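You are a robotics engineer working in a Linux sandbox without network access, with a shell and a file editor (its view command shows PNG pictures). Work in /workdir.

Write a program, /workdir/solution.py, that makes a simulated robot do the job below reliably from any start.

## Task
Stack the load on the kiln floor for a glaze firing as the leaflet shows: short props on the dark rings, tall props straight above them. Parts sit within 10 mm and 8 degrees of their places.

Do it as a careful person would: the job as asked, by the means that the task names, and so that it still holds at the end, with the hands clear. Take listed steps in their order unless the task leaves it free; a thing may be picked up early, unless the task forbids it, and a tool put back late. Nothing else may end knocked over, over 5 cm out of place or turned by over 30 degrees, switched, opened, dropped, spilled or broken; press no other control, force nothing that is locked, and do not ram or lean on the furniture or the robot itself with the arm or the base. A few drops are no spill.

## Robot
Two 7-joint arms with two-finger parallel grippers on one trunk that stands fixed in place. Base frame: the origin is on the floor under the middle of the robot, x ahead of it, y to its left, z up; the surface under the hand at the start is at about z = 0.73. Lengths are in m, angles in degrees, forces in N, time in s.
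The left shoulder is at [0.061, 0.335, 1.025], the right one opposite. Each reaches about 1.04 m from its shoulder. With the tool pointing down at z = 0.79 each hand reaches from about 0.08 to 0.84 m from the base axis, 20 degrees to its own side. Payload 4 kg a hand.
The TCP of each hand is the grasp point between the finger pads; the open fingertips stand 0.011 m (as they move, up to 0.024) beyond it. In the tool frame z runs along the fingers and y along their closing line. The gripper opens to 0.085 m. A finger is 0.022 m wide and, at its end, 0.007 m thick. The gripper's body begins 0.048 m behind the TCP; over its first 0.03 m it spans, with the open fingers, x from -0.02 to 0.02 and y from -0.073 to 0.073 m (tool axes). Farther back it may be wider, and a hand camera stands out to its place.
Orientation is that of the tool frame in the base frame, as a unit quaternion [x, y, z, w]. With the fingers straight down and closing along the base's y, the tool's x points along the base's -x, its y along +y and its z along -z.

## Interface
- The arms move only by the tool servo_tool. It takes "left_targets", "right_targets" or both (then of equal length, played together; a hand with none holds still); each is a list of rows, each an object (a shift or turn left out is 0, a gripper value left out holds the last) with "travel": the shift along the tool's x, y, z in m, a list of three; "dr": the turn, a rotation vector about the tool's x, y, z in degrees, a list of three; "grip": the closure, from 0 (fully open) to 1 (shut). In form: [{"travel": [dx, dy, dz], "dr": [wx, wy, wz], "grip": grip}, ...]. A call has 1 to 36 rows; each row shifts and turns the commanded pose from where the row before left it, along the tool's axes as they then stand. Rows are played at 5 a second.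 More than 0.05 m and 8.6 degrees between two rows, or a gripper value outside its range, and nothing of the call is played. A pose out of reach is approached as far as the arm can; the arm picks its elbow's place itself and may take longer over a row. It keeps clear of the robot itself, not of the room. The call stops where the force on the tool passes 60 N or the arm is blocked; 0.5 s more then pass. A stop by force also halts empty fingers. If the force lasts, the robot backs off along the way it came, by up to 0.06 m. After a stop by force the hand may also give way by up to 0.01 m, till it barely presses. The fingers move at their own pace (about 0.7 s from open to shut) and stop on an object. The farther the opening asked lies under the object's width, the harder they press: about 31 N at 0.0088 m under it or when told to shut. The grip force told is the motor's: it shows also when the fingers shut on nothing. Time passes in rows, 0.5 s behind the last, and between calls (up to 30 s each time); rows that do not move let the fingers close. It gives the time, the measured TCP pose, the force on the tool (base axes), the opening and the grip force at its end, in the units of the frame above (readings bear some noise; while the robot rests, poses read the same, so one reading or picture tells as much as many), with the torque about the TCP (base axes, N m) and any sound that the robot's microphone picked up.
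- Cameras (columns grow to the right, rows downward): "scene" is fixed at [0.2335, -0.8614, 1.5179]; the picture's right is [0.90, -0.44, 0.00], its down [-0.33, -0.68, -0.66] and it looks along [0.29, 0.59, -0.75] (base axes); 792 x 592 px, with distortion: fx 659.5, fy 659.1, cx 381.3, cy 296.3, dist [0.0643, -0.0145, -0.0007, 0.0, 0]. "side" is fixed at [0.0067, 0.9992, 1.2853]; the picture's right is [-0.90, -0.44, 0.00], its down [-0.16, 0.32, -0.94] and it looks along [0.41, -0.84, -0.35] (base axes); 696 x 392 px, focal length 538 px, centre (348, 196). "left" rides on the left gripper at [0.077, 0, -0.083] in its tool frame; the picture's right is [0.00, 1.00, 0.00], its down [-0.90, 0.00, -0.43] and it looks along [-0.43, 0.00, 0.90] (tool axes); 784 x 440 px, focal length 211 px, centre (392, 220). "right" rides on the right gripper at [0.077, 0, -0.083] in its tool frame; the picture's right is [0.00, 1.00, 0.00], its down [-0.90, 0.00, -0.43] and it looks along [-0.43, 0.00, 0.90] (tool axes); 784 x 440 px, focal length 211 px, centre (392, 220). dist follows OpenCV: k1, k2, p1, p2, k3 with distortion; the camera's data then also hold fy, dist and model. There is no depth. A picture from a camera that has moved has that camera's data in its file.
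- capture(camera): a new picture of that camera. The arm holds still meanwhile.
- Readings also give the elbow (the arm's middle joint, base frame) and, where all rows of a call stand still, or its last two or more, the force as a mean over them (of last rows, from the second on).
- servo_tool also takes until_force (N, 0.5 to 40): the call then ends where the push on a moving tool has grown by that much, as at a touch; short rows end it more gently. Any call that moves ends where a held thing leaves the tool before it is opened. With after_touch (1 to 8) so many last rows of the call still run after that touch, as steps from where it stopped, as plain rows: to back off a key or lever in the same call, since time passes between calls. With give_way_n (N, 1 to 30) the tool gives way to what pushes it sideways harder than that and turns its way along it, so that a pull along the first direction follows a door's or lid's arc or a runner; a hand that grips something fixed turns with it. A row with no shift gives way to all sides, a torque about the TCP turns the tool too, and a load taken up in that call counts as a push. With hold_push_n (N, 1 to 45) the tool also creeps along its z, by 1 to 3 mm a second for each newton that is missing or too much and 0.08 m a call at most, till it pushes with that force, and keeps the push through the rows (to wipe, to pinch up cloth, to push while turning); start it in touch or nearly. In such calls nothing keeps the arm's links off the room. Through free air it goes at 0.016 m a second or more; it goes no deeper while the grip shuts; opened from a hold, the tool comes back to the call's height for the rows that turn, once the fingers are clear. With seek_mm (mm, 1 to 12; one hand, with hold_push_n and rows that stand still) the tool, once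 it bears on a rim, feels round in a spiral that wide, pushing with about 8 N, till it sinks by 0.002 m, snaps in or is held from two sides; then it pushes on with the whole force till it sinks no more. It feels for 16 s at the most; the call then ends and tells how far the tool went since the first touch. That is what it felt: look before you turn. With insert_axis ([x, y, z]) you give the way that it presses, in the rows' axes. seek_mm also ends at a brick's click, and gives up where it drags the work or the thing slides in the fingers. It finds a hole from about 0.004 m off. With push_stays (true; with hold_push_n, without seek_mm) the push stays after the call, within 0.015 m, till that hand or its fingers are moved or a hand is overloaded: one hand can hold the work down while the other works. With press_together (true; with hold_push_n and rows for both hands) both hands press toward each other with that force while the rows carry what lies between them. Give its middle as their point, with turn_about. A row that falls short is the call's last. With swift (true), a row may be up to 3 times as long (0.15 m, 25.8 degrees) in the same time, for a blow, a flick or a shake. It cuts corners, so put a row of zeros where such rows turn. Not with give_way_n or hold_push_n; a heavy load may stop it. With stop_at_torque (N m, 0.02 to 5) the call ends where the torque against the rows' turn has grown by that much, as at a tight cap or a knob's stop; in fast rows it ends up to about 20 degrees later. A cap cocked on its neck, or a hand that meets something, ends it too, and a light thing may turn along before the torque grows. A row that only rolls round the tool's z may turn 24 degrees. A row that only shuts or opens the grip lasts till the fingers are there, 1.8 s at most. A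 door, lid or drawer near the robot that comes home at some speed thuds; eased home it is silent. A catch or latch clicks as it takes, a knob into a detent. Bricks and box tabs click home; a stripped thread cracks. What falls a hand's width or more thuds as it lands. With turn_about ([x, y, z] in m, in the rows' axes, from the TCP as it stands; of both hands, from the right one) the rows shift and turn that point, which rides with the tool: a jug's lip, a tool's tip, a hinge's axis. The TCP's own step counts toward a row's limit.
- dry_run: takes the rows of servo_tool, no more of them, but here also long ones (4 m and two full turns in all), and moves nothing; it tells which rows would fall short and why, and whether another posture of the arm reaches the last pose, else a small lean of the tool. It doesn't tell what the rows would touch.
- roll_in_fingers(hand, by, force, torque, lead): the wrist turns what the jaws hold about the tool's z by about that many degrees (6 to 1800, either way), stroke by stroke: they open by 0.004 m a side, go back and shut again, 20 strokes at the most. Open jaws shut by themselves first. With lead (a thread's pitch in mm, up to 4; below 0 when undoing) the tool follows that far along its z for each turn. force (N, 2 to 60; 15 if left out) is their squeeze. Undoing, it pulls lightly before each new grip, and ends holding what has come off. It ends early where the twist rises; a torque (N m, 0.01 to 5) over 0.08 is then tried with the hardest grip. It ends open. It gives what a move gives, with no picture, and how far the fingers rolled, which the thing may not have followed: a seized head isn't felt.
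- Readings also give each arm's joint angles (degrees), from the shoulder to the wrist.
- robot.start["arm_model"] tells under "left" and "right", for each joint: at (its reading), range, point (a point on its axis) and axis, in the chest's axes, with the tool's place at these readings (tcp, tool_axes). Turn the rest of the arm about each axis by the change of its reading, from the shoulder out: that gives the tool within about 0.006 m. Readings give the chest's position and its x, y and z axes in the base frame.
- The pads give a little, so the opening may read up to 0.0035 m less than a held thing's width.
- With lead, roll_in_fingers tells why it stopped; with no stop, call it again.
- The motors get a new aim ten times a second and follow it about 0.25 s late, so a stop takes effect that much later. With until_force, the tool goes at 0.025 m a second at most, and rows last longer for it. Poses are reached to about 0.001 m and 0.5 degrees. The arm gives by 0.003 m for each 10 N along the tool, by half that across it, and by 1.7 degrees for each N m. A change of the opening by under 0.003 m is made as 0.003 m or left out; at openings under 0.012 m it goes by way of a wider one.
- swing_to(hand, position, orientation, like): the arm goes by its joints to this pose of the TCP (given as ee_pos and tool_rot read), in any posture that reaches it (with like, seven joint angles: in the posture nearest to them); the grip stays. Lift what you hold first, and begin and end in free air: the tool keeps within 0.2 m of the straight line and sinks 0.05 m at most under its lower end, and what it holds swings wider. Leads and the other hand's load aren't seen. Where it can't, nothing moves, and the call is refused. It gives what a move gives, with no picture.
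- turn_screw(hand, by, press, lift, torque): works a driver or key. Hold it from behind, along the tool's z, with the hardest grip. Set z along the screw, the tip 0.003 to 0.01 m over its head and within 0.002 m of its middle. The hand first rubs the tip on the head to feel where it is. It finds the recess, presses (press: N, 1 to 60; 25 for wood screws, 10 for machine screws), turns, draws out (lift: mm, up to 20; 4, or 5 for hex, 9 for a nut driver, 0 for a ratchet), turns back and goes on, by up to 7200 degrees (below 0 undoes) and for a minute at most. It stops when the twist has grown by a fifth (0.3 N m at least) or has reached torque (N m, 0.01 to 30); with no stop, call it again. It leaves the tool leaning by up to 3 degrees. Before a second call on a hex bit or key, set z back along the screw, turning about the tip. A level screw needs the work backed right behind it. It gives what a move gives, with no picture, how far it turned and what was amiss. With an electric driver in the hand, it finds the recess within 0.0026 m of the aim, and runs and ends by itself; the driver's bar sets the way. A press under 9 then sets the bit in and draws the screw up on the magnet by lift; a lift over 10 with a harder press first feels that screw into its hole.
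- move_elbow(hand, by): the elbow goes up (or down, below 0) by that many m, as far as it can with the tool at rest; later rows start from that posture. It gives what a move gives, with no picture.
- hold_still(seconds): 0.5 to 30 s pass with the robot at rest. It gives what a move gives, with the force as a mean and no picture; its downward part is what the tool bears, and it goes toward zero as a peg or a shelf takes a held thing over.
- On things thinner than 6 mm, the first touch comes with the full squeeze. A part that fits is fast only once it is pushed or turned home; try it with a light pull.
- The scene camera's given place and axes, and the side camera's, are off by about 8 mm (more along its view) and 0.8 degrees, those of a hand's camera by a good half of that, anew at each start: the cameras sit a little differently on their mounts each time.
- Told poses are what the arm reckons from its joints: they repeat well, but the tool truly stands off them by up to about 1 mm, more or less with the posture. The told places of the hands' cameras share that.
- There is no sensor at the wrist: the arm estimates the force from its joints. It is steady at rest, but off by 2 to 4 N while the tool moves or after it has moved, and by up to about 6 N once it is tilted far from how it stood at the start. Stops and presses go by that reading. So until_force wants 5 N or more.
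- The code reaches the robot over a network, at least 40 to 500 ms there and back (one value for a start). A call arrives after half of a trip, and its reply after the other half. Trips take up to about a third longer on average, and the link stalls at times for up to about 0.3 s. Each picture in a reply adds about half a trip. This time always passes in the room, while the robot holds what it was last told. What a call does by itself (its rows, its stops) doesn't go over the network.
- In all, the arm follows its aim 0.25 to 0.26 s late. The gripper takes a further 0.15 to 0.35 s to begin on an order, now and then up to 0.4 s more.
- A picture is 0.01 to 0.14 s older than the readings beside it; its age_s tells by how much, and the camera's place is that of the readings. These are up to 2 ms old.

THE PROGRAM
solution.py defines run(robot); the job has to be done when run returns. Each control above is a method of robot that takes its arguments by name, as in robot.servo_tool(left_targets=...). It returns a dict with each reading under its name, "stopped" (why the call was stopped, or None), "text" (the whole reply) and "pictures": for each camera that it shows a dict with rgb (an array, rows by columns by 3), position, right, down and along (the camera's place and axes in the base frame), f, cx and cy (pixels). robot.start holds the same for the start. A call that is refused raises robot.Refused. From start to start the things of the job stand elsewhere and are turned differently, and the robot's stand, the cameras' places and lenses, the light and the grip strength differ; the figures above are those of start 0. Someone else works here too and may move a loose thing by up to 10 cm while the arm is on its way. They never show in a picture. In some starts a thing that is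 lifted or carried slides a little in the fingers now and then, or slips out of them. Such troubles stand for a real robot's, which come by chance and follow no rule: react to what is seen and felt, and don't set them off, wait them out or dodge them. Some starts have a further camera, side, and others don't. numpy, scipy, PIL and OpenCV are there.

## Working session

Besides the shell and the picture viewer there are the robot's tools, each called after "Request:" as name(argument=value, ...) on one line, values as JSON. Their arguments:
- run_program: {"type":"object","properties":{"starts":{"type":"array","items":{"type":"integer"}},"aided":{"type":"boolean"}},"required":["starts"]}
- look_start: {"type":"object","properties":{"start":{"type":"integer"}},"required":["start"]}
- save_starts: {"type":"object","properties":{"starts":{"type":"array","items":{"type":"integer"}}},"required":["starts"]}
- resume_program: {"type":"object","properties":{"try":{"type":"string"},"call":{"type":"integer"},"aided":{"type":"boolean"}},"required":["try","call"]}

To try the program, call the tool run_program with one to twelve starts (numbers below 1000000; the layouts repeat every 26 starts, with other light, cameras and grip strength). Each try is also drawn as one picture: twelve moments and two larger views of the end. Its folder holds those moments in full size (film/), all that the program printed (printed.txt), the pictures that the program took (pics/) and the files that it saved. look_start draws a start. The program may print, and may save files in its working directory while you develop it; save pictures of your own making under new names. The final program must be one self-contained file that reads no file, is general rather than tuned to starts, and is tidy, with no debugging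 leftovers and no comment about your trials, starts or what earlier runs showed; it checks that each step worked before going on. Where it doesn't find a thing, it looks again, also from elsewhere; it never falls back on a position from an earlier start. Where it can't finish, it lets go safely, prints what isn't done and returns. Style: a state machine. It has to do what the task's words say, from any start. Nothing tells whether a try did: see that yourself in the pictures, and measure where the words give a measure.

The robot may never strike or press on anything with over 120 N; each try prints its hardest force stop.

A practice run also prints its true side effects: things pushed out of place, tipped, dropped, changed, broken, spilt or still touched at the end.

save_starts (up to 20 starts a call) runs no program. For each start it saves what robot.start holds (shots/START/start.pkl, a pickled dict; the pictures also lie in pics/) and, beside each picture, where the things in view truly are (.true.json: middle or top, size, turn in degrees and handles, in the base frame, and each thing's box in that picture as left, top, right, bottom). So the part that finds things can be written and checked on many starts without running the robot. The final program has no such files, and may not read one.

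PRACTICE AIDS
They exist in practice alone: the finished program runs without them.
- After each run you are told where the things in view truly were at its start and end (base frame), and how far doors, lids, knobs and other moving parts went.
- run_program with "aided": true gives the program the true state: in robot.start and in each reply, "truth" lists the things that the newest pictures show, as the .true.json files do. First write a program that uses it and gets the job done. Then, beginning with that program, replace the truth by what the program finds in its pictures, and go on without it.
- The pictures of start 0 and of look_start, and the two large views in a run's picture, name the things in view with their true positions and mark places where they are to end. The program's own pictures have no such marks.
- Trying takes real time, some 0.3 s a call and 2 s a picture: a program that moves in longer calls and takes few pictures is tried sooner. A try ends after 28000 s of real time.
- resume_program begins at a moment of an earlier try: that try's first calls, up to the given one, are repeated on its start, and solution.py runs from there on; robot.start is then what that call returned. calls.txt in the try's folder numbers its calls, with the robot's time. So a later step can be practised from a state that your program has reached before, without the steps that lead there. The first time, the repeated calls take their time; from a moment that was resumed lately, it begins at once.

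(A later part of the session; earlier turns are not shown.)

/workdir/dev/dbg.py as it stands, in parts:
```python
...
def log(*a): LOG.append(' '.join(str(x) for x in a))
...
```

Request:
run_program(starts=[52,53,54,55,56,57,58,59,60,61], aided=true)

```text
start 52: the program ran to its end; ended at 826 s after 474 calls; force stops 0; side effects: none; picture: runs/018_start52/film.png
truly, at the start (base frame, m): kiln floor middle [0.563, -0.1, 0.761], turned -90.0 degrees; short kiln prop middle [0.595, 0.281, 0.76], turned 114.0 degrees; short kiln prop middle [0.5, 0.277, 0.76], turned 127.0 degrees; short kiln prop middle [0.599, 0.043, 0.76], turned 8.0 degrees; vented kiln batt middle [0.605, 0.155, 0.751], turned -90.0 degrees; tall kiln prop middle [0.443, -0.616, 0.761], turned -114.0 degrees; tall kiln prop middle [0.409, -0.357, 0.77], turned 71.0 degrees; tall kiln prop middle [0.684, -0.519, 0.761], turned 37.0 degrees; vented kiln batt middle [0.605, -0.355, 0.751], turned -90.0 degrees; salt dish middle [0.416, 0.295, 0.752], turned -89.0 degrees; small tumbler middle [0.394, -0.479, 0.764], turned 40.0 degrees; salt dish middle [0.486, 0.193, 0.752], turned 13.0 degrees; small tumbler middle [0.48, -0.38, 0.764], turned -90.0 degrees; cone pack middle [0.39, 0.091, 0.756], turned -156.0 degrees; egg cup middle [0.469, -0.286, 0.76], turned -46.0 degrees; little jar middle [0.48, 0.09, 0.76], turned -90.0 degrees
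truly, at the end (base frame, m): kiln floor middle [0.563, -0.1, 0.761], turned -90.0 degrees; short kiln prop middle [0.618, -0.1, 0.805], turned 10.0 degrees; short kiln prop middle [0.524, -0.166, 0.805], turned 9.0 degrees; short kiln prop middle [0.525, -0.034, 0.805], turned -156.0 degrees; vented kiln batt middle [0.571, -0.1, 0.83], turned 90.0 degrees; tall kiln prop middle [0.617, -0.1, 0.866], turned -55.0 degrees; tall kiln prop middle [0.524, -0.034, 0.866], turned -63.0 degrees; tall kiln prop middle [0.523, -0.166, 0.866], turned 7.0 degrees; vented kiln batt middle [0.571, -0.1, 0.901], turned -90.0 degrees; salt dish middle [0.6, -0.159, 0.797], turned 1.0 degrees; small tumbler middle [0.599, -0.159, 0.86], turned -3.0 degrees; salt dish middle [0.599, -0.042, 0.797], turned 119.0 degrees; small tumbler middle [0.6, -0.042, 0.86], turned 121.0 degrees; cone pack middle [0.529, -0.1, 0.801], turned -90.0 degrees; egg cup middle [0.53, -0.1, 0.856], turned -122.0 degrees; little jar middle [0.6, -0.043, 0.927], turned 150.0 degrees
test drop tumbler
Halted in CARRY: test drop
test drop tumbler
Halted in CARRY: test drop
The load is stacked.
t 826 calls 474 pics 167 real 547 cpu 47 mem 302

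start 53: the program ran to its end; ended at 1009 s after 475 calls; force stops 0; side effects: none; picture: runs/018_start53/film.png
truly, at the start (base frame, m): kiln floor middle [0.414, 0.074, 0.761], turned 6.0 degrees; short kiln prop middle [0.405, 0.486, 0.76], turned -112.0 degrees; short kiln prop middle [0.362, 0.375, 0.76], turned -98.0 degrees; short kiln prop middle [0.273, 0.32, 0.76], turned 10.0 degrees; vented kiln batt middle [0.455, 0.355, 0.751], turned -90.0 degrees; tall kiln prop middle [0.268, -0.188, 0.77], turned 166.0 degrees; tall kiln prop middle [0.245, -0.382, 0.761], turned -138.0 degrees; tall kiln prop middle [0.25, -0.14, 0.77], turned -90.0 degrees; vented kiln batt middle [0.455, -0.155, 0.751], turned -90.0 degrees; salt dish middle [0.33, 0.483, 0.752], turned 127.0 degrees; small tumbler middle [0.377, -0.344, 0.755], turned -136.0 degrees; salt dish middle [0.209, 0.46, 0.752], turned -177.0 degrees; small tumbler middle [0.333, -0.227, 0.764], turned 68.0 degrees; cone pack middle [0.215, 0.341, 0.756], turned 120.0 degrees; egg cup middle [0.35, -0.121, 0.76], turned 158.0 degrees; little jar middle [0.33, 0.29, 0.76], turned -90.0 degrees
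truly, at the end (base frame, m): kiln floor middle [0.414, 0.074, 0.761], turned 6.0 degrees; short kiln prop middle [0.408, 0.129, 0.805], turned -111.0 degrees; short kiln prop middle [0.483, 0.043, 0.805], turned 132.0 degrees; short kiln prop middle [0.352, 0.029, 0.805], turned 37.0 degrees; vented kiln batt middle [0.413, 0.083, 0.901], turned -174.0 degrees; tall kiln prop middle [0.484, 0.042, 0.866], turned -172.0 degrees; tall kiln prop middle [0.41, 0.128, 0.866], turned 171.0 degrees; tall kiln prop middle [0.352, 0.029, 0.866], turned 172.0 degrees; vented kiln batt middle [0.413, 0.082, 0.83], turned -174.0 degrees; salt dish middle [0.353, 0.105, 0.797], turned 133.0 degrees; small tumbler middle [0.469, 0.116, 0.86], turned 22.0 degrees; salt dish middle [0.468, 0.117, 0.797], turned 164.0 degrees; small tumbler middle [0.352, 0.104, 0.86], turned 120.0 degrees; cone pack middle [0.417, 0.04, 0.801], turned 6.0 degrees; egg cup middle [0.417, 0.04, 0.856], turned -5.0 degrees; little jar middle [0.352, 0.104, 0.927], turned 55.0 degrees
test drop salt dish
Halted in CARRY: test drop
test drop jar
Halted in CARRY: test drop
The load is stacked.
t 1009 calls 475 pics 162 real 589 cpu 47 mem 302

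start 54: the program ran to its end; ended at 858 s after 461 calls; force stops 0; side effects: none; picture: runs/018_start54/film.png
truly, at the start (base frame, m): kiln floor middle [0.563, -0.05, 0.761], turned -90.0 degrees; short kiln prop middle [0.396, 0.343, 0.76], turned 15.0 degrees; short kiln prop middle [0.566, 0.324, 0.76], turned -154.0 degrees; short kiln prop middle [0.4, 0.19, 0.76], turned -90.0 degrees; vented kiln batt middle [0.605, 0.205, 0.751], turned -90.0 degrees; tall kiln prop middle [0.388, -0.281, 0.77], turned 106.0 degrees; tall kiln prop middle [0.4, -0.437, 0.77], turned 52.0 degrees; tall kiln prop middle [0.499, -0.47, 0.761], turned -25.0 degrees; vented kiln batt middle [0.605, -0.305, 0.751], turned -90.0 degrees; salt dish middle [0.476, 0.359, 0.749], turned -128.0 degrees; small tumbler middle [0.578, -0.434, 0.764], turned -9.0 degrees; salt dish middle [0.471, 0.253, 0.752], turned -59.0 degrees; small tumbler middle [0.48, -0.33, 0.764], turned -90.0 degrees; cone pack middle [0.383, 0.094, 0.756], turned 0.0 degrees; egg cup middle [0.48, -0.255, 0.76], turned -90.0 degrees; little jar middle [0.48, 0.14, 0.76], turned -90.0 degrees
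truly, at the end (base frame, m): kiln floor middle [0.563, -0.05, 0.761], turned -90.0 degrees; short kiln prop middle [0.618, -0.049, 0.805], turned -151.0 degrees; short kiln prop middle [0.524, -0.117, 0.805], turned -95.0 degrees; short kiln prop middle [0.525, 0.015, 0.805], turned 180.0 degrees; vented kiln batt middle [0.571, -0.05, 0.83], turned -89.0 degrees; tall kiln prop middle [0.525, 0.015, 0.866], turned 14.0 degrees; tall kiln prop middle [0.524, -0.116, 0.866], turned -41.0 degrees; tall kiln prop middle [0.618, -0.049, 0.866], turned 165.0 degrees; vented kiln batt middle [0.571, -0.05, 0.901], turned -89.0 degrees; salt dish middle [0.6, -0.107, 0.797], turned 38.0 degrees; small tumbler middle [0.6, -0.107, 0.86], turned -56.0 degrees; salt dish middle [0.599, 0.008, 0.797], turned 167.0 degrees; small tumbler middle [0.597, 0.009, 0.86], turned -45.0 degrees; cone pack middle [0.529, -0.051, 0.801], turned -90.0 degrees; egg cup middle [0.528, -0.049, 0.856], turned -60.0 degrees; little jar middle [0.598, 0.009, 0.927], turned -165.0 degrees
test drop tall prop
Halted in CARRY: test drop
test drop tall prop
Halted in CARRY: test drop
The load is stacked.
t 857 calls 461 pics 165 real 551 cpu 48 mem 301

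start 55: the program ran to its end; ended at 1841 s after 694 calls; force stops 0; side effects: none; picture: runs/018_start55/film.png
truly, at the start (base frame, m): kiln floor middle [0.413, -0.05, 0.761], turned -90.0 degrees; short kiln prop middle [0.222, 0.233, 0.76], turned 0.0 degrees; short kiln prop middle [0.391, 0.391, 0.743], turned -2.0 degrees; short kiln prop middle [0.254, 0.172, 0.76], turned 73.0 degrees; vented kiln batt middle [0.455, 0.205, 0.751], turned -90.0 degrees; tall kiln prop middle [0.267, -0.298, 0.77], turned 98.0 degrees; tall kiln prop middle [0.24, -0.488, 0.743], turned 180.0 degrees; tall kiln prop middle [0.238, -0.347, 0.77], turned -24.0 degrees; vented kiln batt middle [0.455, -0.305, 0.751], turned -90.0 degrees; salt dish middle [0.309, 0.33, 0.752], turned -116.0 degrees; small tumbler middle [0.333, -0.352, 0.764], turned -9.0 degrees; salt dish middle [0.33, 0.225, 0.752], turned -90.0 degrees; small tumbler middle [0.43, -0.496, 0.749], turned -5.0 degrees; cone pack middle [0.25, 0.12, 0.756], turned -90.0 degrees; egg cup middle [0.319, -0.293, 0.76], turned -170.0 degrees; little jar middle [0.331, 0.158, 0.76], turned 0.0 degrees
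truly, at the end (base frame, m): kiln floor middle [0.413, -0.05, 0.761], turned -90.0 degrees; short kiln prop middle [0.375, -0.115, 0.805], turned -90.0 degrees; short kiln prop middle [0.467, -0.05, 0.805], turned 82.0 degrees; short kiln prop middle [0.374, 0.017, 0.805], turned 178.0 degrees; vented kiln batt middle [0.421, -0.05, 0.83], turned 90.0 degrees; tall kiln prop middle [0.232, -0.054, 0.786], turned 84.0 degrees; tall kiln prop middle [0.373, -0.117, 0.866], turned 73.0 degrees; tall kiln prop middle [0.373, 0.017, 0.866], turned 122.0 degrees; vented kiln batt middle [0.455, -0.305, 0.751], turned -90.0 degrees; salt dish middle [0.449, -0.108, 0.797], turned -56.0 degrees; small tumbler middle [0.333, -0.352, 0.764], turned -9.0 degrees; salt dish middle [0.448, 0.008, 0.797], turned -75.0 degrees; small tumbler middle [0.43, -0.496, 0.749], turned -5.0 degrees; cone pack middle [0.378, -0.051, 0.801], turned -90.0 degrees; egg cup middle [0.319, -0.293, 0.76], turned -170.0 degrees; little jar middle [0.331, 0.158, 0.76], turned 0.0 degrees
test drop batt
Halted in CARRY: test drop
test drop tall prop
Halted in CARRY: test drop
Halted in GRASP: the fingers didn't close on the tall prop
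Halted in GRASP: the fingers didn't close on the tall prop
Can't go on: too many tries at plans for the tall prop
Not done: step 5 tall prop, step 6 egg cup, step 6 tumbler, step 6 tumbler, step 7 batt, step 8 cup, step 8 disc, step 8 jar, step 9 vase, step 9 lid
t 1841 calls 694 pics 255 real 1080 cpu 291 mem 302

start 56: the program ran to its end; ended at 1132 s after 541 calls; force stops 0; side effects: none; picture: runs/018_start56/film.png
truly, at the start (base frame, m): kiln floor middle [0.413, -0.05, 0.761], turned -90.0 degrees; short kiln prop middle [0.229, 0.315, 0.76], turned -104.0 degrees; short kiln prop middle [0.24, 0.265, 0.76], turned 42.0 degrees; short kiln prop middle [0.25, 0.19, 0.76], turned -90.0 degrees; vented kiln batt middle [0.455, 0.205, 0.751], turned -90.0 degrees; tall kiln prop middle [0.353, -0.318, 0.77], turned -115.0 degrees; tall kiln prop middle [0.258, -0.448, 0.77], turned 62.0 degrees; tall kiln prop middle [0.264, -0.348, 0.77], turned -123.0 degrees; vented kiln batt middle [0.455, -0.305, 0.751], turned -90.0 degrees; salt dish middle [0.389, 0.359, 0.749], turned -15.0 degrees; small tumbler middle [0.363, -0.502, 0.749], turned 4.0 degrees; salt dish middle [0.329, 0.242, 0.752], turned 72.0 degrees; small tumbler middle [0.405, -0.494, 0.749], turned 173.0 degrees; cone pack middle [0.238, 0.112, 0.756], turned -47.0 degrees; egg cup middle [0.24, -0.287, 0.76], turned -151.0 degrees; little jar middle [0.33, 0.14, 0.76], turned -90.0 degrees
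truly, at the end (base frame, m): kiln floor middle [0.413, -0.05, 0.761], turned -90.0 degrees; short kiln prop middle [0.468, -0.048, 0.805], turned 94.0 degrees; short kiln prop middle [0.373, -0.116, 0.805], turned 142.0 degrees; short kiln prop middle [0.374, 0.017, 0.805], turned 105.0 degrees; vented kiln batt middle [0.421, -0.051, 0.83], turned -90.0 degrees; tall kiln prop middle [0.373, 0.016, 0.866], turned -161.0 degrees; tall kiln prop middle [0.468, -0.05, 0.866], turned -133.0 degrees; tall kiln prop middle [0.373, -0.115, 0.866], turned -139.0 degrees; vented kiln batt middle [0.42, -0.05, 0.901], turned -90.0 degrees; salt dish middle [0.449, -0.108, 0.797], turned -60.0 degrees; small tumbler middle [0.449, 0.006, 0.86], turned -29.0 degrees; salt dish middle [0.448, 0.007, 0.797], turned 71.0 degrees; small tumbler middle [0.448, -0.108, 0.86], turned -32.0 degrees; cone pack middle [0.378, -0.05, 0.801], turned -90.0 degrees; egg cup middle [0.38, -0.05, 0.856], turned 29.0 degrees; little jar middle [0.448, 0.008, 0.927], turned 105.0 degrees
test drop short prop
Halted in CARRY: test drop
Halted in APPROACH: the left arm fell short
Halted in CARRY: stopped in row 10 (left hand): the held thing left the tool; the commanded pose is now the measured one
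test drop tumbler
Halted in CARRY: test drop
The load is stacked.
t 1132 calls 541 pics 185 real 693 cpu 74 mem 302

start 57: the program ran to its end; ended at 876 s after 440 calls; force stops 0; side effects: none; picture: runs/018_start57/film.png
truly, at the start (base frame, m): kiln floor middle [0.513, -0.1, 0.761], turned -90.0 degrees; short kiln prop middle [0.323, 0.217, 0.76], turned 17.0 degrees; short kiln prop middle [0.51, 0.276, 0.76], turned 115.0 degrees; short kiln prop middle [0.418, 0.123, 0.76], turned 107.0 degrees; vented kiln batt middle [0.555, 0.155, 0.751], turned -90.0 degrees; tall kiln prop middle [0.412, -0.55, 0.761], turned 123.0 degrees; tall kiln prop middle [0.432, -0.297, 0.77], turned -146.0 degrees; tall kiln prop middle [0.34, -0.452, 0.77], turned -49.0 degrees; vented kiln batt middle [0.555, -0.355, 0.751], turned -90.0 degrees; salt dish middle [0.446, 0.296, 0.752], turned -154.0 degrees; small tumbler middle [0.398, -0.483, 0.764], turned 5.0 degrees; salt dish middle [0.389, 0.183, 0.752], turned 52.0 degrees; small tumbler middle [0.415, -0.357, 0.764], turned -120.0 degrees; cone pack middle [0.332, 0.124, 0.756], turned -174.0 degrees; egg cup middle [0.525, -0.492, 0.76], turned -134.0 degrees; little jar middle [0.43, 0.052, 0.76], turned 102.0 degrees
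truly, at the end (base frame, m): kiln floor middle [0.513, -0.1, 0.761], turned -90.0 degrees; short kiln prop middle [0.472, -0.166, 0.805], turned -121.0 degrees; short kiln prop middle [0.567, -0.1, 0.805], turned 20.0 degrees; short kiln prop middle [0.473, -0.034, 0.805], turned -12.0 degrees; vented kiln batt middle [0.52, -0.099, 0.83], turned -90.0 degrees; tall kiln prop middle [0.567, -0.1, 0.866], turned 108.0 degrees; tall kiln prop middle [0.471, -0.035, 0.866], turned -40.0 degrees; tall kiln prop middle [0.474, -0.167, 0.866], turned 87.0 degrees; vented kiln batt middle [0.521, -0.1, 0.901], turned -90.0 degrees; salt dish middle [0.55, -0.158, 0.797], turned -79.0 degrees; small tumbler middle [0.549, -0.158, 0.86], turned 111.0 degrees; salt dish middle [0.548, -0.04, 0.797], turned 139.0 degrees; small tumbler middle [0.549, -0.042, 0.86], turned 15.0 degrees; cone pack middle [0.478, -0.1, 0.801], turned -90.0 degrees; egg cup middle [0.478, -0.1, 0.856], turned -78.0 degrees; little jar middle [0.549, -0.042, 0.927], turned 42.0 degrees
test drop short prop
Halted in CARRY: test drop
test drop egg cup
Halted in CARRY: test drop
The load is stacked.
t 876 calls 440 pics 155 real 539 cpu 44 mem 302

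start 58: the program ran to its end; ended at 940 s after 507 calls; force stops 0; side effects: none; picture: runs/018_start58/film.png
truly, at the start (base frame, m): kiln floor middle [0.58, -0.13, 0.761], turned 96.0 degrees; short kiln prop middle [0.367, 0.279, 0.76], turned 92.0 degrees; short kiln prop middle [0.377, 0.204, 0.76], turned 10.0 degrees; short kiln prop middle [0.511, 0.018, 0.76], turned 161.0 degrees; vented kiln batt middle [0.605, 0.155, 0.751], turned -90.0 degrees; tall kiln prop middle [0.596, -0.549, 0.761], turned 70.0 degrees; tall kiln prop middle [0.531, -0.548, 0.743], turned 180.0 degrees; tall kiln prop middle [0.479, -0.447, 0.77], turned -57.0 degrees; vented kiln batt middle [0.605, -0.355, 0.751], turned -90.0 degrees; salt dish middle [0.449, 0.243, 0.752], turned 27.0 degrees; small tumbler middle [0.524, -0.624, 0.755], turned -13.0 degrees; salt dish middle [0.48, 0.175, 0.752], turned -90.0 degrees; small tumbler middle [0.403, -0.416, 0.764], turned 62.0 degrees; cone pack middle [0.392, 0.089, 0.756], turned 147.0 degrees; egg cup middle [0.469, -0.298, 0.76], turned -75.0 degrees; little jar middle [0.48, 0.09, 0.76], turned -90.0 degrees
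truly, at the end (base frame, m): kiln floor middle [0.58, -0.13, 0.761], turned 96.0 degrees; short kiln prop middle [0.524, -0.137, 0.805], turned 23.0 degrees; short kiln prop middle [0.612, -0.061, 0.805], turned 15.0 degrees; short kiln prop middle [0.626, -0.193, 0.805], turned 138.0 degrees; vented kiln batt middle [0.571, -0.132, 0.901], turned -84.0 degrees; tall kiln prop middle [0.527, -0.136, 0.866], turned 62.0 degrees; tall kiln prop middle [0.612, -0.06, 0.866], turned 37.0 degrees; tall kiln prop middle [0.627, -0.191, 0.866], turned 69.0 degrees; vented kiln batt middle [0.571, -0.131, 0.83], turned -85.0 degrees; salt dish middle [0.537, -0.076, 0.797], turned 168.0 degrees; small tumbler middle [0.538, -0.077, 0.86], turned -53.0 degrees; salt dish middle [0.55, -0.191, 0.797], turned 141.0 degrees; small tumbler middle [0.551, -0.193, 0.86], turned -158.0 degrees; cone pack middle [0.613, -0.127, 0.801], turned 96.0 degrees; egg cup middle [0.614, -0.127, 0.856], turned 141.0 degrees; little jar middle [0.551, -0.191, 0.927], turned 21.0 degrees
test drop tall prop
Halted in CARRY: test drop
test drop tall prop
Halted in CARRY: test drop
The load is stacked.
t 940 calls 507 pics 183 real 639 cpu 65 mem 301

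start 59: the program ran to its end; ended at 1797 s after 726 calls; force stops 0; side effects: none; picture: runs/018_start59/film.png
truly, at the start (base frame, m): kiln floor middle [0.463, 0.0, 0.761], turned -90.0 degrees; short kiln prop middle [0.327, 0.369, 0.76], turned -90.0 degrees; short kiln prop middle [0.349, 0.302, 0.76], turned 103.0 degrees; short kiln prop middle [0.433, 0.143, 0.76], turned 99.0 degrees; vented kiln batt middle [0.505, 0.255, 0.751], turned -90.0 degrees; tall kiln prop middle [0.435, -0.466, 0.761], turned 128.0 degrees; tall kiln prop middle [0.293, -0.386, 0.77], turned -115.0 degrees; tall kiln prop middle [0.303, -0.299, 0.77], turned -179.0 degrees; vented kiln batt middle [0.505, -0.255, 0.751], turned -90.0 degrees; salt dish middle [0.469, 0.408, 0.75], turned 9.0 degrees; small tumbler middle [0.434, -0.417, 0.759], turned 178.0 degrees; salt dish middle [0.39, 0.396, 0.752], turned 97.0 degrees; small tumbler middle [0.38, -0.28, 0.764], turned -90.0 degrees; cone pack middle [0.271, 0.173, 0.756], turned 82.0 degrees; egg cup middle [0.38, -0.205, 0.76], turned -90.0 degrees; little jar middle [0.344, 0.168, 0.76], turned -123.0 degrees
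truly, at the end (base frame, m): kiln floor middle [0.463, 0.0, 0.761], turned -90.0 degrees; short kiln prop middle [0.518, 0.0, 0.805], turned -43.0 degrees; short kiln prop middle [0.423, 0.07, 0.805], turned 87.0 degrees; short kiln prop middle [0.354, -0.361, 0.752], turned -135.0 degrees; vented kiln batt middle [0.493, 0.166, 0.77], turned -90.0 degrees; tall kiln prop middle [0.553, -0.254, 0.787], turned 37.0 degrees; tall kiln prop middle [0.416, -0.253, 0.77], turned 77.0 degrees; tall kiln prop middle [0.283, 0.056, 0.752], turned 111.0 degrees; vented kiln batt middle [0.506, -0.255, 0.751], turned -90.0 degrees; salt dish middle [0.469, 0.275, 0.752], turned 53.0 degrees; small tumbler middle [0.356, 0.287, 0.764], turned 177.0 degrees; salt dish middle [0.503, -0.062, 0.797], turned -177.0 degrees; small tumbler middle [0.429, 0.266, 0.764], turned 95.0 degrees; cone pack middle [0.297, 0.241, 0.756], turned 90.0 degrees; egg cup middle [0.386, -0.178, 0.76], turned -114.0 degrees; little jar middle [0.344, 0.168, 0.76], turned -123.0 degrees
test drop salt dish
Halted in CARRY: test drop
test drop batt
Halted in CARRY: test drop
Halted in GRASP: the fingers didn't close on the salt dish
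Can't go on: no way to get the short prop into its place
Not done: step 2 short prop, step 3 cone pack, step 3 salt dish, step 4 batt, step 5 tall prop, step 5 tall prop, step 5 tall prop, step 6 egg cup, step 6 tumbler, step 6 tumbler, step 7 batt, step 8 cup, step 8 disc, step 8 jar, step 9 vase, step 9 lid
t 1797 calls 726 pics 276 real 1026 cpu 182 mem 302

start 60: the program ran to its end; ended at 870 s after 485 calls; force stops 0; side effects: none; picture: runs/018_start60/film.png
truly, at the start (base frame, m): kiln floor middle [0.563, 0.1, 0.761], turned -90.0 degrees; short kiln prop middle [0.459, 0.483, 0.76], turned 39.0 degrees; short kiln prop middle [0.377, 0.414, 0.76], turned 43.0 degrees; short kiln prop middle [0.37, 0.338, 0.76], turned -23.0 degrees; vented kiln batt middle [0.605, 0.355, 0.751], turned -90.0 degrees; tall kiln prop middle [0.484, -0.195, 0.77], turned 177.0 degrees; tall kiln prop middle [0.497, -0.077, 0.77], turned -180.0 degrees; tall kiln prop middle [0.497, -0.129, 0.77], turned -139.0 degrees; vented kiln batt middle [0.605, -0.155, 0.751], turned -90.0 degrees; salt dish middle [0.581, 0.509, 0.749], turned 108.0 degrees; small tumbler middle [0.405, -0.36, 0.755], turned -123.0 degrees; salt dish middle [0.462, 0.394, 0.752], turned -128.0 degrees; small tumbler middle [0.496, -0.393, 0.755], turned 136.0 degrees; cone pack middle [0.447, 0.314, 0.756], turned 12.0 degrees; egg cup middle [0.516, -0.284, 0.76], turned 76.0 degrees; little jar middle [0.497, 0.251, 0.76], turned -92.0 degrees
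truly, at the end (base frame, m): kiln floor middle [0.563, 0.1, 0.761], turned -90.0 degrees; short kiln prop middle [0.619, 0.1, 0.805], turned -52.0 degrees; short kiln prop middle [0.524, 0.034, 0.805], turned -92.0 degrees; short kiln prop middle [0.524, 0.167, 0.805], turned -99.0 degrees; vented kiln batt middle [0.572, 0.101, 0.901], turned -90.0 degrees; tall kiln prop middle [0.619, 0.101, 0.866], turned -40.0 degrees; tall kiln prop middle [0.524, 0.166, 0.866], turned -30.0 degrees; tall kiln prop middle [0.524, 0.033, 0.866], turned -139.0 degrees; vented kiln batt middle [0.573, 0.1, 0.83], turned 90.0 degrees; salt dish middle [0.599, 0.042, 0.797], turned 61.0 degrees; small tumbler middle [0.6, 0.16, 0.86], turned -167.0 degrees; salt dish middle [0.6, 0.158, 0.797], turned -114.0 degrees; small tumbler middle [0.599, 0.043, 0.86], turned 90.0 degrees; cone pack middle [0.53, 0.1, 0.801], turned -90.0 degrees; egg cup middle [0.529, 0.099, 0.856], turned -105.0 degrees; little jar middle [0.601, 0.156, 0.927], turned 99.0 degrees
test drop tall prop
Halted in CARRY: test drop
test drop jar
Halted in CARRY: test drop
The load is stacked.
t 870 calls 485 pics 173 real 577 cpu 51 mem 302

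start 61: the program ran to its end; ended at 899 s after 478 calls; force stops 0; side effects: none; picture: runs/018_start61/film.png
truly, at the start (base frame, m): kiln floor middle [0.515, -0.086, 0.761], turned 90.0 degrees; short kiln prop middle [0.308, 0.191, 0.76], turned 75.0 degrees; short kiln prop middle [0.307, 0.142, 0.76], turned 68.0 degrees; short kiln prop middle [0.35, 0.19, 0.76], turned -90.0 degrees; vented kiln batt middle [0.555, 0.205, 0.751], turned -90.0 degrees; tall kiln prop middle [0.449, -0.234, 0.77], turned 64.0 degrees; tall kiln prop middle [0.354, -0.502, 0.743], turned 178.0 degrees; tall kiln prop middle [0.362, -0.302, 0.77], turned 104.0 degrees; vented kiln batt middle [0.555, -0.305, 0.751], turned -90.0 degrees; salt dish middle [0.409, 0.312, 0.752], turned 159.0 degrees; small tumbler middle [0.436, -0.481, 0.755], turned -179.0 degrees; salt dish middle [0.444, 0.205, 0.752], turned -167.0 degrees; small tumbler middle [0.445, -0.298, 0.764], turned 95.0 degrees; cone pack middle [0.568, 0.069, 0.756], turned -105.0 degrees; egg cup middle [0.529, -0.443, 0.76], turned 54.0 degrees; little jar middle [0.437, 0.108, 0.76], turned -30.0 degrees
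truly, at the end (base frame, m): kiln floor middle [0.515, -0.086, 0.761], turned 90.0 degrees; short kiln prop middle [0.46, -0.087, 0.805], turned -103.0 degrees; short kiln prop middle [0.554, -0.152, 0.805], turned 79.0 degrees; short kiln prop middle [0.554, -0.02, 0.805], turned 0.0 degrees; vented kiln batt middle [0.506, -0.086, 0.901], turned 90.0 degrees; tall kiln prop middle [0.553, -0.151, 0.866], turned 63.0 degrees; tall kiln prop middle [0.552, -0.02, 0.866], turned -64.0 degrees; tall kiln prop middle [0.46, -0.085, 0.866], turned 89.0 degrees; vented kiln batt middle [0.507, -0.087, 0.83], turned -90.0 degrees; salt dish middle [0.479, -0.029, 0.797], turned 40.0 degrees; small tumbler middle [0.477, -0.028, 0.86], turned -74.0 degrees; salt dish middle [0.478, -0.145, 0.797], turned 12.0 degrees; small tumbler middle [0.478, -0.145, 0.86], turned -39.0 degrees; cone pack middle [0.548, -0.086, 0.801], turned 90.0 degrees; egg cup middle [0.548, -0.087, 0.856], turned 52.0 degrees; little jar middle [0.477, -0.144, 0.927], turned -121.0 degrees
test drop short prop
Halted in CARRY: test drop
test drop tall prop
Halted in CARRY: test drop
The load is stacked.
t 899 calls 478 pics 167 real 586 cpu 63 mem 302
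```

```bash
cd /workdir && cat > dev/lg.sh <<'EOF'
#!/bin/sh
# usage: lg.sh run from_pattern nlines
grep -v "^    pic\|fit measure_hold\|fit <gen\|^  gap\|^CARRY\|^LIFT\|^GRASP\|^CHECK\|^SET_DOWN\|^CHOOSE\|^APPROACH\|  grip \|fit recheck\|fit grasp\|hold expected\|fit review" runs/$1/log.txt | sed -n "/$2/,\$p" | head -${3:-60} | cut -c1-${4:-170}
EOF
chmod +x dev/lg.sh; dev/lg.sh 018_start55 "TEST DROP" 90
```

```text
  TEST DROP batt [422.0,-51.2,877.3]
  !! Halted test drop
RECOVER t=529 call 221
INSPECT t=532 call 223
  missing ['short prop', 'short prop', 'short prop', 'cone pack', 'salt dish', 'salt dish']
INSPECT t=546 call 229
  missing ['short prop', 'short prop', 'short prop', 'cone pack', 'salt dish', 'salt dish']
INSPECT t=574 call 236
  missing ['short prop', 'short prop', 'short prop', 'cone pack', 'salt dish', 'salt dish']
SURVEY t=574 call 236
  missing ['short prop', 'short prop', 'short prop', 'cone pack', 'salt dish', 'salt dish']
INSPECT t=632 call 261
  missing ['short prop', 'short prop', 'short prop', 'cone pack', 'salt dish', 'salt dish']
INSPECT t=657 call 268
  missing ['short prop', 'short prop', 'short prop', 'cone pack', 'salt dish', 'salt dish']
INSPECT t=684 call 275
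  missing ['short prop', 'short prop', 'short prop', 'cone pack', 'salt dish', 'salt dish']
INSPECT t=697 call 281
  missing ['short prop', 'short prop', 'short prop', 'cone pack', 'salt dish', 'salt dish']
SURVEY t=697 call 281
  missing ['short prop', 'short prop', 'short prop', 'cone pack', 'salt dish', 'salt dish']
INSPECT t=754 call 306
  missing ['short prop', 'short prop', 'short prop', 'cone pack', 'salt dish', 'salt dish']
  plan batt [420.7,-51.6,830.2] tilt 0 right VIA [455.4,203.7,749.0] cost 0.1+1.1 lean 0/0 open 10/10 ease 35/38
INSPECT t=781 call 321
INSPECT t=798 call 327
INSPECT t=798 call 327
INSPECT t=811 call 333
  plan batt [455.2,204.2,752.0] tilt 0 right  [421.2,-51.0,828.0] cost 1.8+0.2 lean 0/0 open 10/10 ease 38/35
INSPECT t=846 call 351
  plan tall prop [267.2,-299.7,770.5] tilt 0 left  [374.2,15.0,837.0] cost 2.9+0.9 lean 0/0 open 24/24 ease 34/42
  TEST DROP tall prop [349.8,-53.0,915.8]
  !! Halted test drop
RECOVER t=883 call 365
INSPECT t=886 call 367
INSPECT t=914 call 374
  plan tall prop [238.2,-348.6,770.5] tilt 0 left  [374.2,15.0,837.0] cost 2.9+0.9 lean 15/15 open 24/24 ease 39/45
INSPECT t=958 call 391
  plan tall prop [243.3,-58.8,787.4] tilt 95 left  [374.2,-117.0,837.0] cost 5.8+3.9 lean 25/60 open 24/24 ease 15/39
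INSPECT t=972 call 396
  missing ['cup']
INSPECT t=1004 call 405
  missing ['cup']
SURVEY t=1004 call 405
  missing ['cup']
INSPECT t=1075 call 432
  missing ['cup']
INSPECT t=1089 call 438
  missing ['cup']
SURVEY t=1089 call 438
INSPECT t=1146 call 463
  missing ['tall prop', 'cup']
INSPECT t=1175 call 471
  missing ['cup']
INSPECT t=1208 call 481
  missing ['cup']
SURVEY t=1208 call 481
  missing ['cup']
INSPECT t=1271 call 506
  missing ['cup']
  plan tall prop [239.7,-489.6,742.6] tilt 92 right  [374.2,-117.0,837.0] cost 6.7+3.0 lean 43/45 open 24/24 ease 36/22
  cpu 4
INSPECT t=1299 call 522
  missing ['cup']
  plan tall prop [238.9,-487.1,742.6] tilt 88 right  [374.2,-117.0,837.0] cost 6.7+3.0 lean 43/45 open 24/24 ease 35/22
  cpu 4
INSPECT t=1330 call 539
  missing ['cup']
  plan tall prop [370.3,-114.4,866.5] tilt 0 right  [374.2,-117.0,837.0] cost 0.5+0.4 lean 0/0 open 24/24 ease 30/31
INSPECT t=1362 call 555
  missing ['cup']
  plan tall prop [188.4,-144.6,744.6] tilt 91 left VIA [268.0,-147.8,753.9] cost 3.0+1.4 lean 15/0 open 23/23 ease 23/29
  cpu 10
INSPECT t=1393 call 563
  missing ['cup']
INSPECT t=1406 call 569
  missing ['cup']
    dry: left hand would fall short: row 20 (row 20: the arm would meet the robot's body; short by 0.004 m and 0.0 degrees; no clear posture reaches the last pose from he
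  plan tall prop [188.3,-178.3,746.0] tilt 93 left VIA [277.1,-125.9,753.9] cost 6.8+0.8 lean 15/0 open 24/24 ease 25/29
  cpu 11
  plan vase [221.1,-221.1,771.5] tilt 0 left VIA [261.1,-110.9,741.0] cost 1.3+0.5 lean 0/0 open 24/24 ease 45/34
  cpu 10
INSPECT t=1457 call 585
  missing ['cup']
    dry: left hand would fall short: row 9, 10, 11, 12, 13 (row 9: the arm would meet the other arm; short by 0.005 m and 2.0 degrees; no clear posture reaches the last p
  plan tall prop [188.3,-178.3,746.0] tilt 93 left  [468.2,-51.0,837.0] cost 12.7+3.9 lean 31/60 open 24/24 ease 23/32
  plan tall prop [188.3,-178.3,746.0] tilt 93 left VIA [276.1,233.1,753.9] cost 1.4+2.2 lean 3/30 open 23/23 ease 28/25
  cpu 11
INSPECT t=1481 call 592
  missing ['cup']
```

```bash
cd /workdir && grep -v "fit measure_hold\|fit <gen\|^  gap\|^CARRY\|^LIFT\|^CHECK\|^SET_DOWN\|^CHOOSE\|  grip " runs/018_start55/log.txt | sed -n '/TEST DROP batt/,+16p;/t=883/,/t=1004/p' | cut -c1-150 | head -90
```

```text
  TEST DROP batt [422.0,-51.2,877.3]
  !! Halted test drop
RECOVER t=529 call 221
INSPECT t=532 call 223
    pic 81 call 225
    pic 82 call 227
    pic 83 call 229
      fit review salt dish q 0.10/0.02 shown 3.0 moved [0.0,-1.9,2.5] 5.8  err[0.6,-3.7,2.9] tilt 6/0
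      fit review salt dish q 0.06/0.00 shown 3.0 moved [-3.2,2.2,-0.1] 13.7  err[-3.4,1.0,0.2] tilt 14/0
      fit review short prop q 0.12/0.00 shown 3.0 moved [-2.3,-0.2,0.8] 9.6  err[-1.4,-0.8,1.2] tilt 10/0
      fit review short prop q 0.11/0.00 shown 3.0 moved [2.5,2.5,-1.8] 4.2  err[2.7,1.2,-1.4] tilt 4/0
      fit review cone pack q 0.10/0.00 shown 3.0 moved [1.1,-1.0,5.1] 5.9  err[1.2,-2.1,6.0] tilt 3/0 dyaw 4.8
      fit review short prop q 0.06/0.00 shown 3.0 moved [2.7,-0.7,4.8] 3.9  err[3.7,-2.3,5.3] tilt 4/0
  missing ['short prop', 'short prop', 'short prop', 'cone pack', 'salt dish', 'salt dish']
INSPECT t=546 call 229
    pic 84 call 232
    pic 85 call 234
RECOVER t=883 call 365
INSPECT t=886 call 367
    pic 140 call 370
    pic 141 call 372
    pic 142 call 374
      fit review batt q 0.83/0.85 shown 2.8 moved [-0.0,-0.2,-0.9] 0.3  err[0.2,-1.4,0.1] tilt 0/0 dyaw 0.3
INSPECT t=914 call 374
  plan tall prop [238.2,-348.6,770.5] tilt 0 left  [374.2,15.0,837.0] cost 2.9+0.9 lean 15/15 open 24/24 ease 39/45
APPROACH t=923 call 377
    pic 143 call 380
      fit recheck tall prop q 0.82/0.96 shown 1.0 moved [-0.3,0.2,0.0] 0.0  err[-0.1,-1.5,0.5] tilt 0/0
GRASP t=936 call 380
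    pic 144 call 382
      fit grasp tall prop q 0.71/0.93 shown 1.0 moved [0.2,0.0,0.0] 0.0  err[0.1,-1.4,0.5] tilt 0/0
    pic 145 call 385
  hold expected err[0.6,-1.3,-0.3] tilt 0/0 | change [0.0,0.0,0.0] 0 | now err[0.6,-1.3,-0.3] tilt 0/0
    pic 146 call 387
  hold expected err[0.6,-0.9,7.8] tilt 0/2 | change [-0.1,0.1,-4.5] 0 | now err[0.5,-0.9,3.3] tilt 0/2
    pic 147 call 391
      fit recheck tall prop q 0.83/0.92 shown 1.0 moved [-0.8,0.8,0.0] 0.0  err[0.4,-1.2,0.5] tilt 0/0
INSPECT t=958 call 391
  plan tall prop [243.3,-58.8,787.4] tilt 95 left  [374.2,-117.0,837.0] cost 5.8+3.9 lean 25/60 open 24/24 ease 15/39
APPROACH t=958 call 393
    pic 148 call 396
      fit recheck tall prop q 0.52/0.52 shown 1.0 moved [2.8,-0.9,0.0] 0.2  err[14.1,-5.7,1.4] tilt 95/81
      fit recheck cup q 0.28/0.16 shown 0.7 moved [-0.9,-0.5,0.0] 0.0 
INSPECT t=972 call 396
    pic 149 call 401
    pic 150 call 403
    pic 151 call 405
      fit review cup q 0.38/0.45 shown 1.9 moved [-4.0,1.7,-4.8] 3.1 
      fit review lid q 0.83/1.00 shown 2.7 moved [0.3,-0.2,-0.4] 0.3 
      fit review tall prop q 0.48/0.62 shown 3.0 moved [0.5,-0.3,0.7] 4.7  err[14.7,-6.0,2.2] tilt 100/81
  missing ['cup']
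INSPECT t=1004 call 405
```

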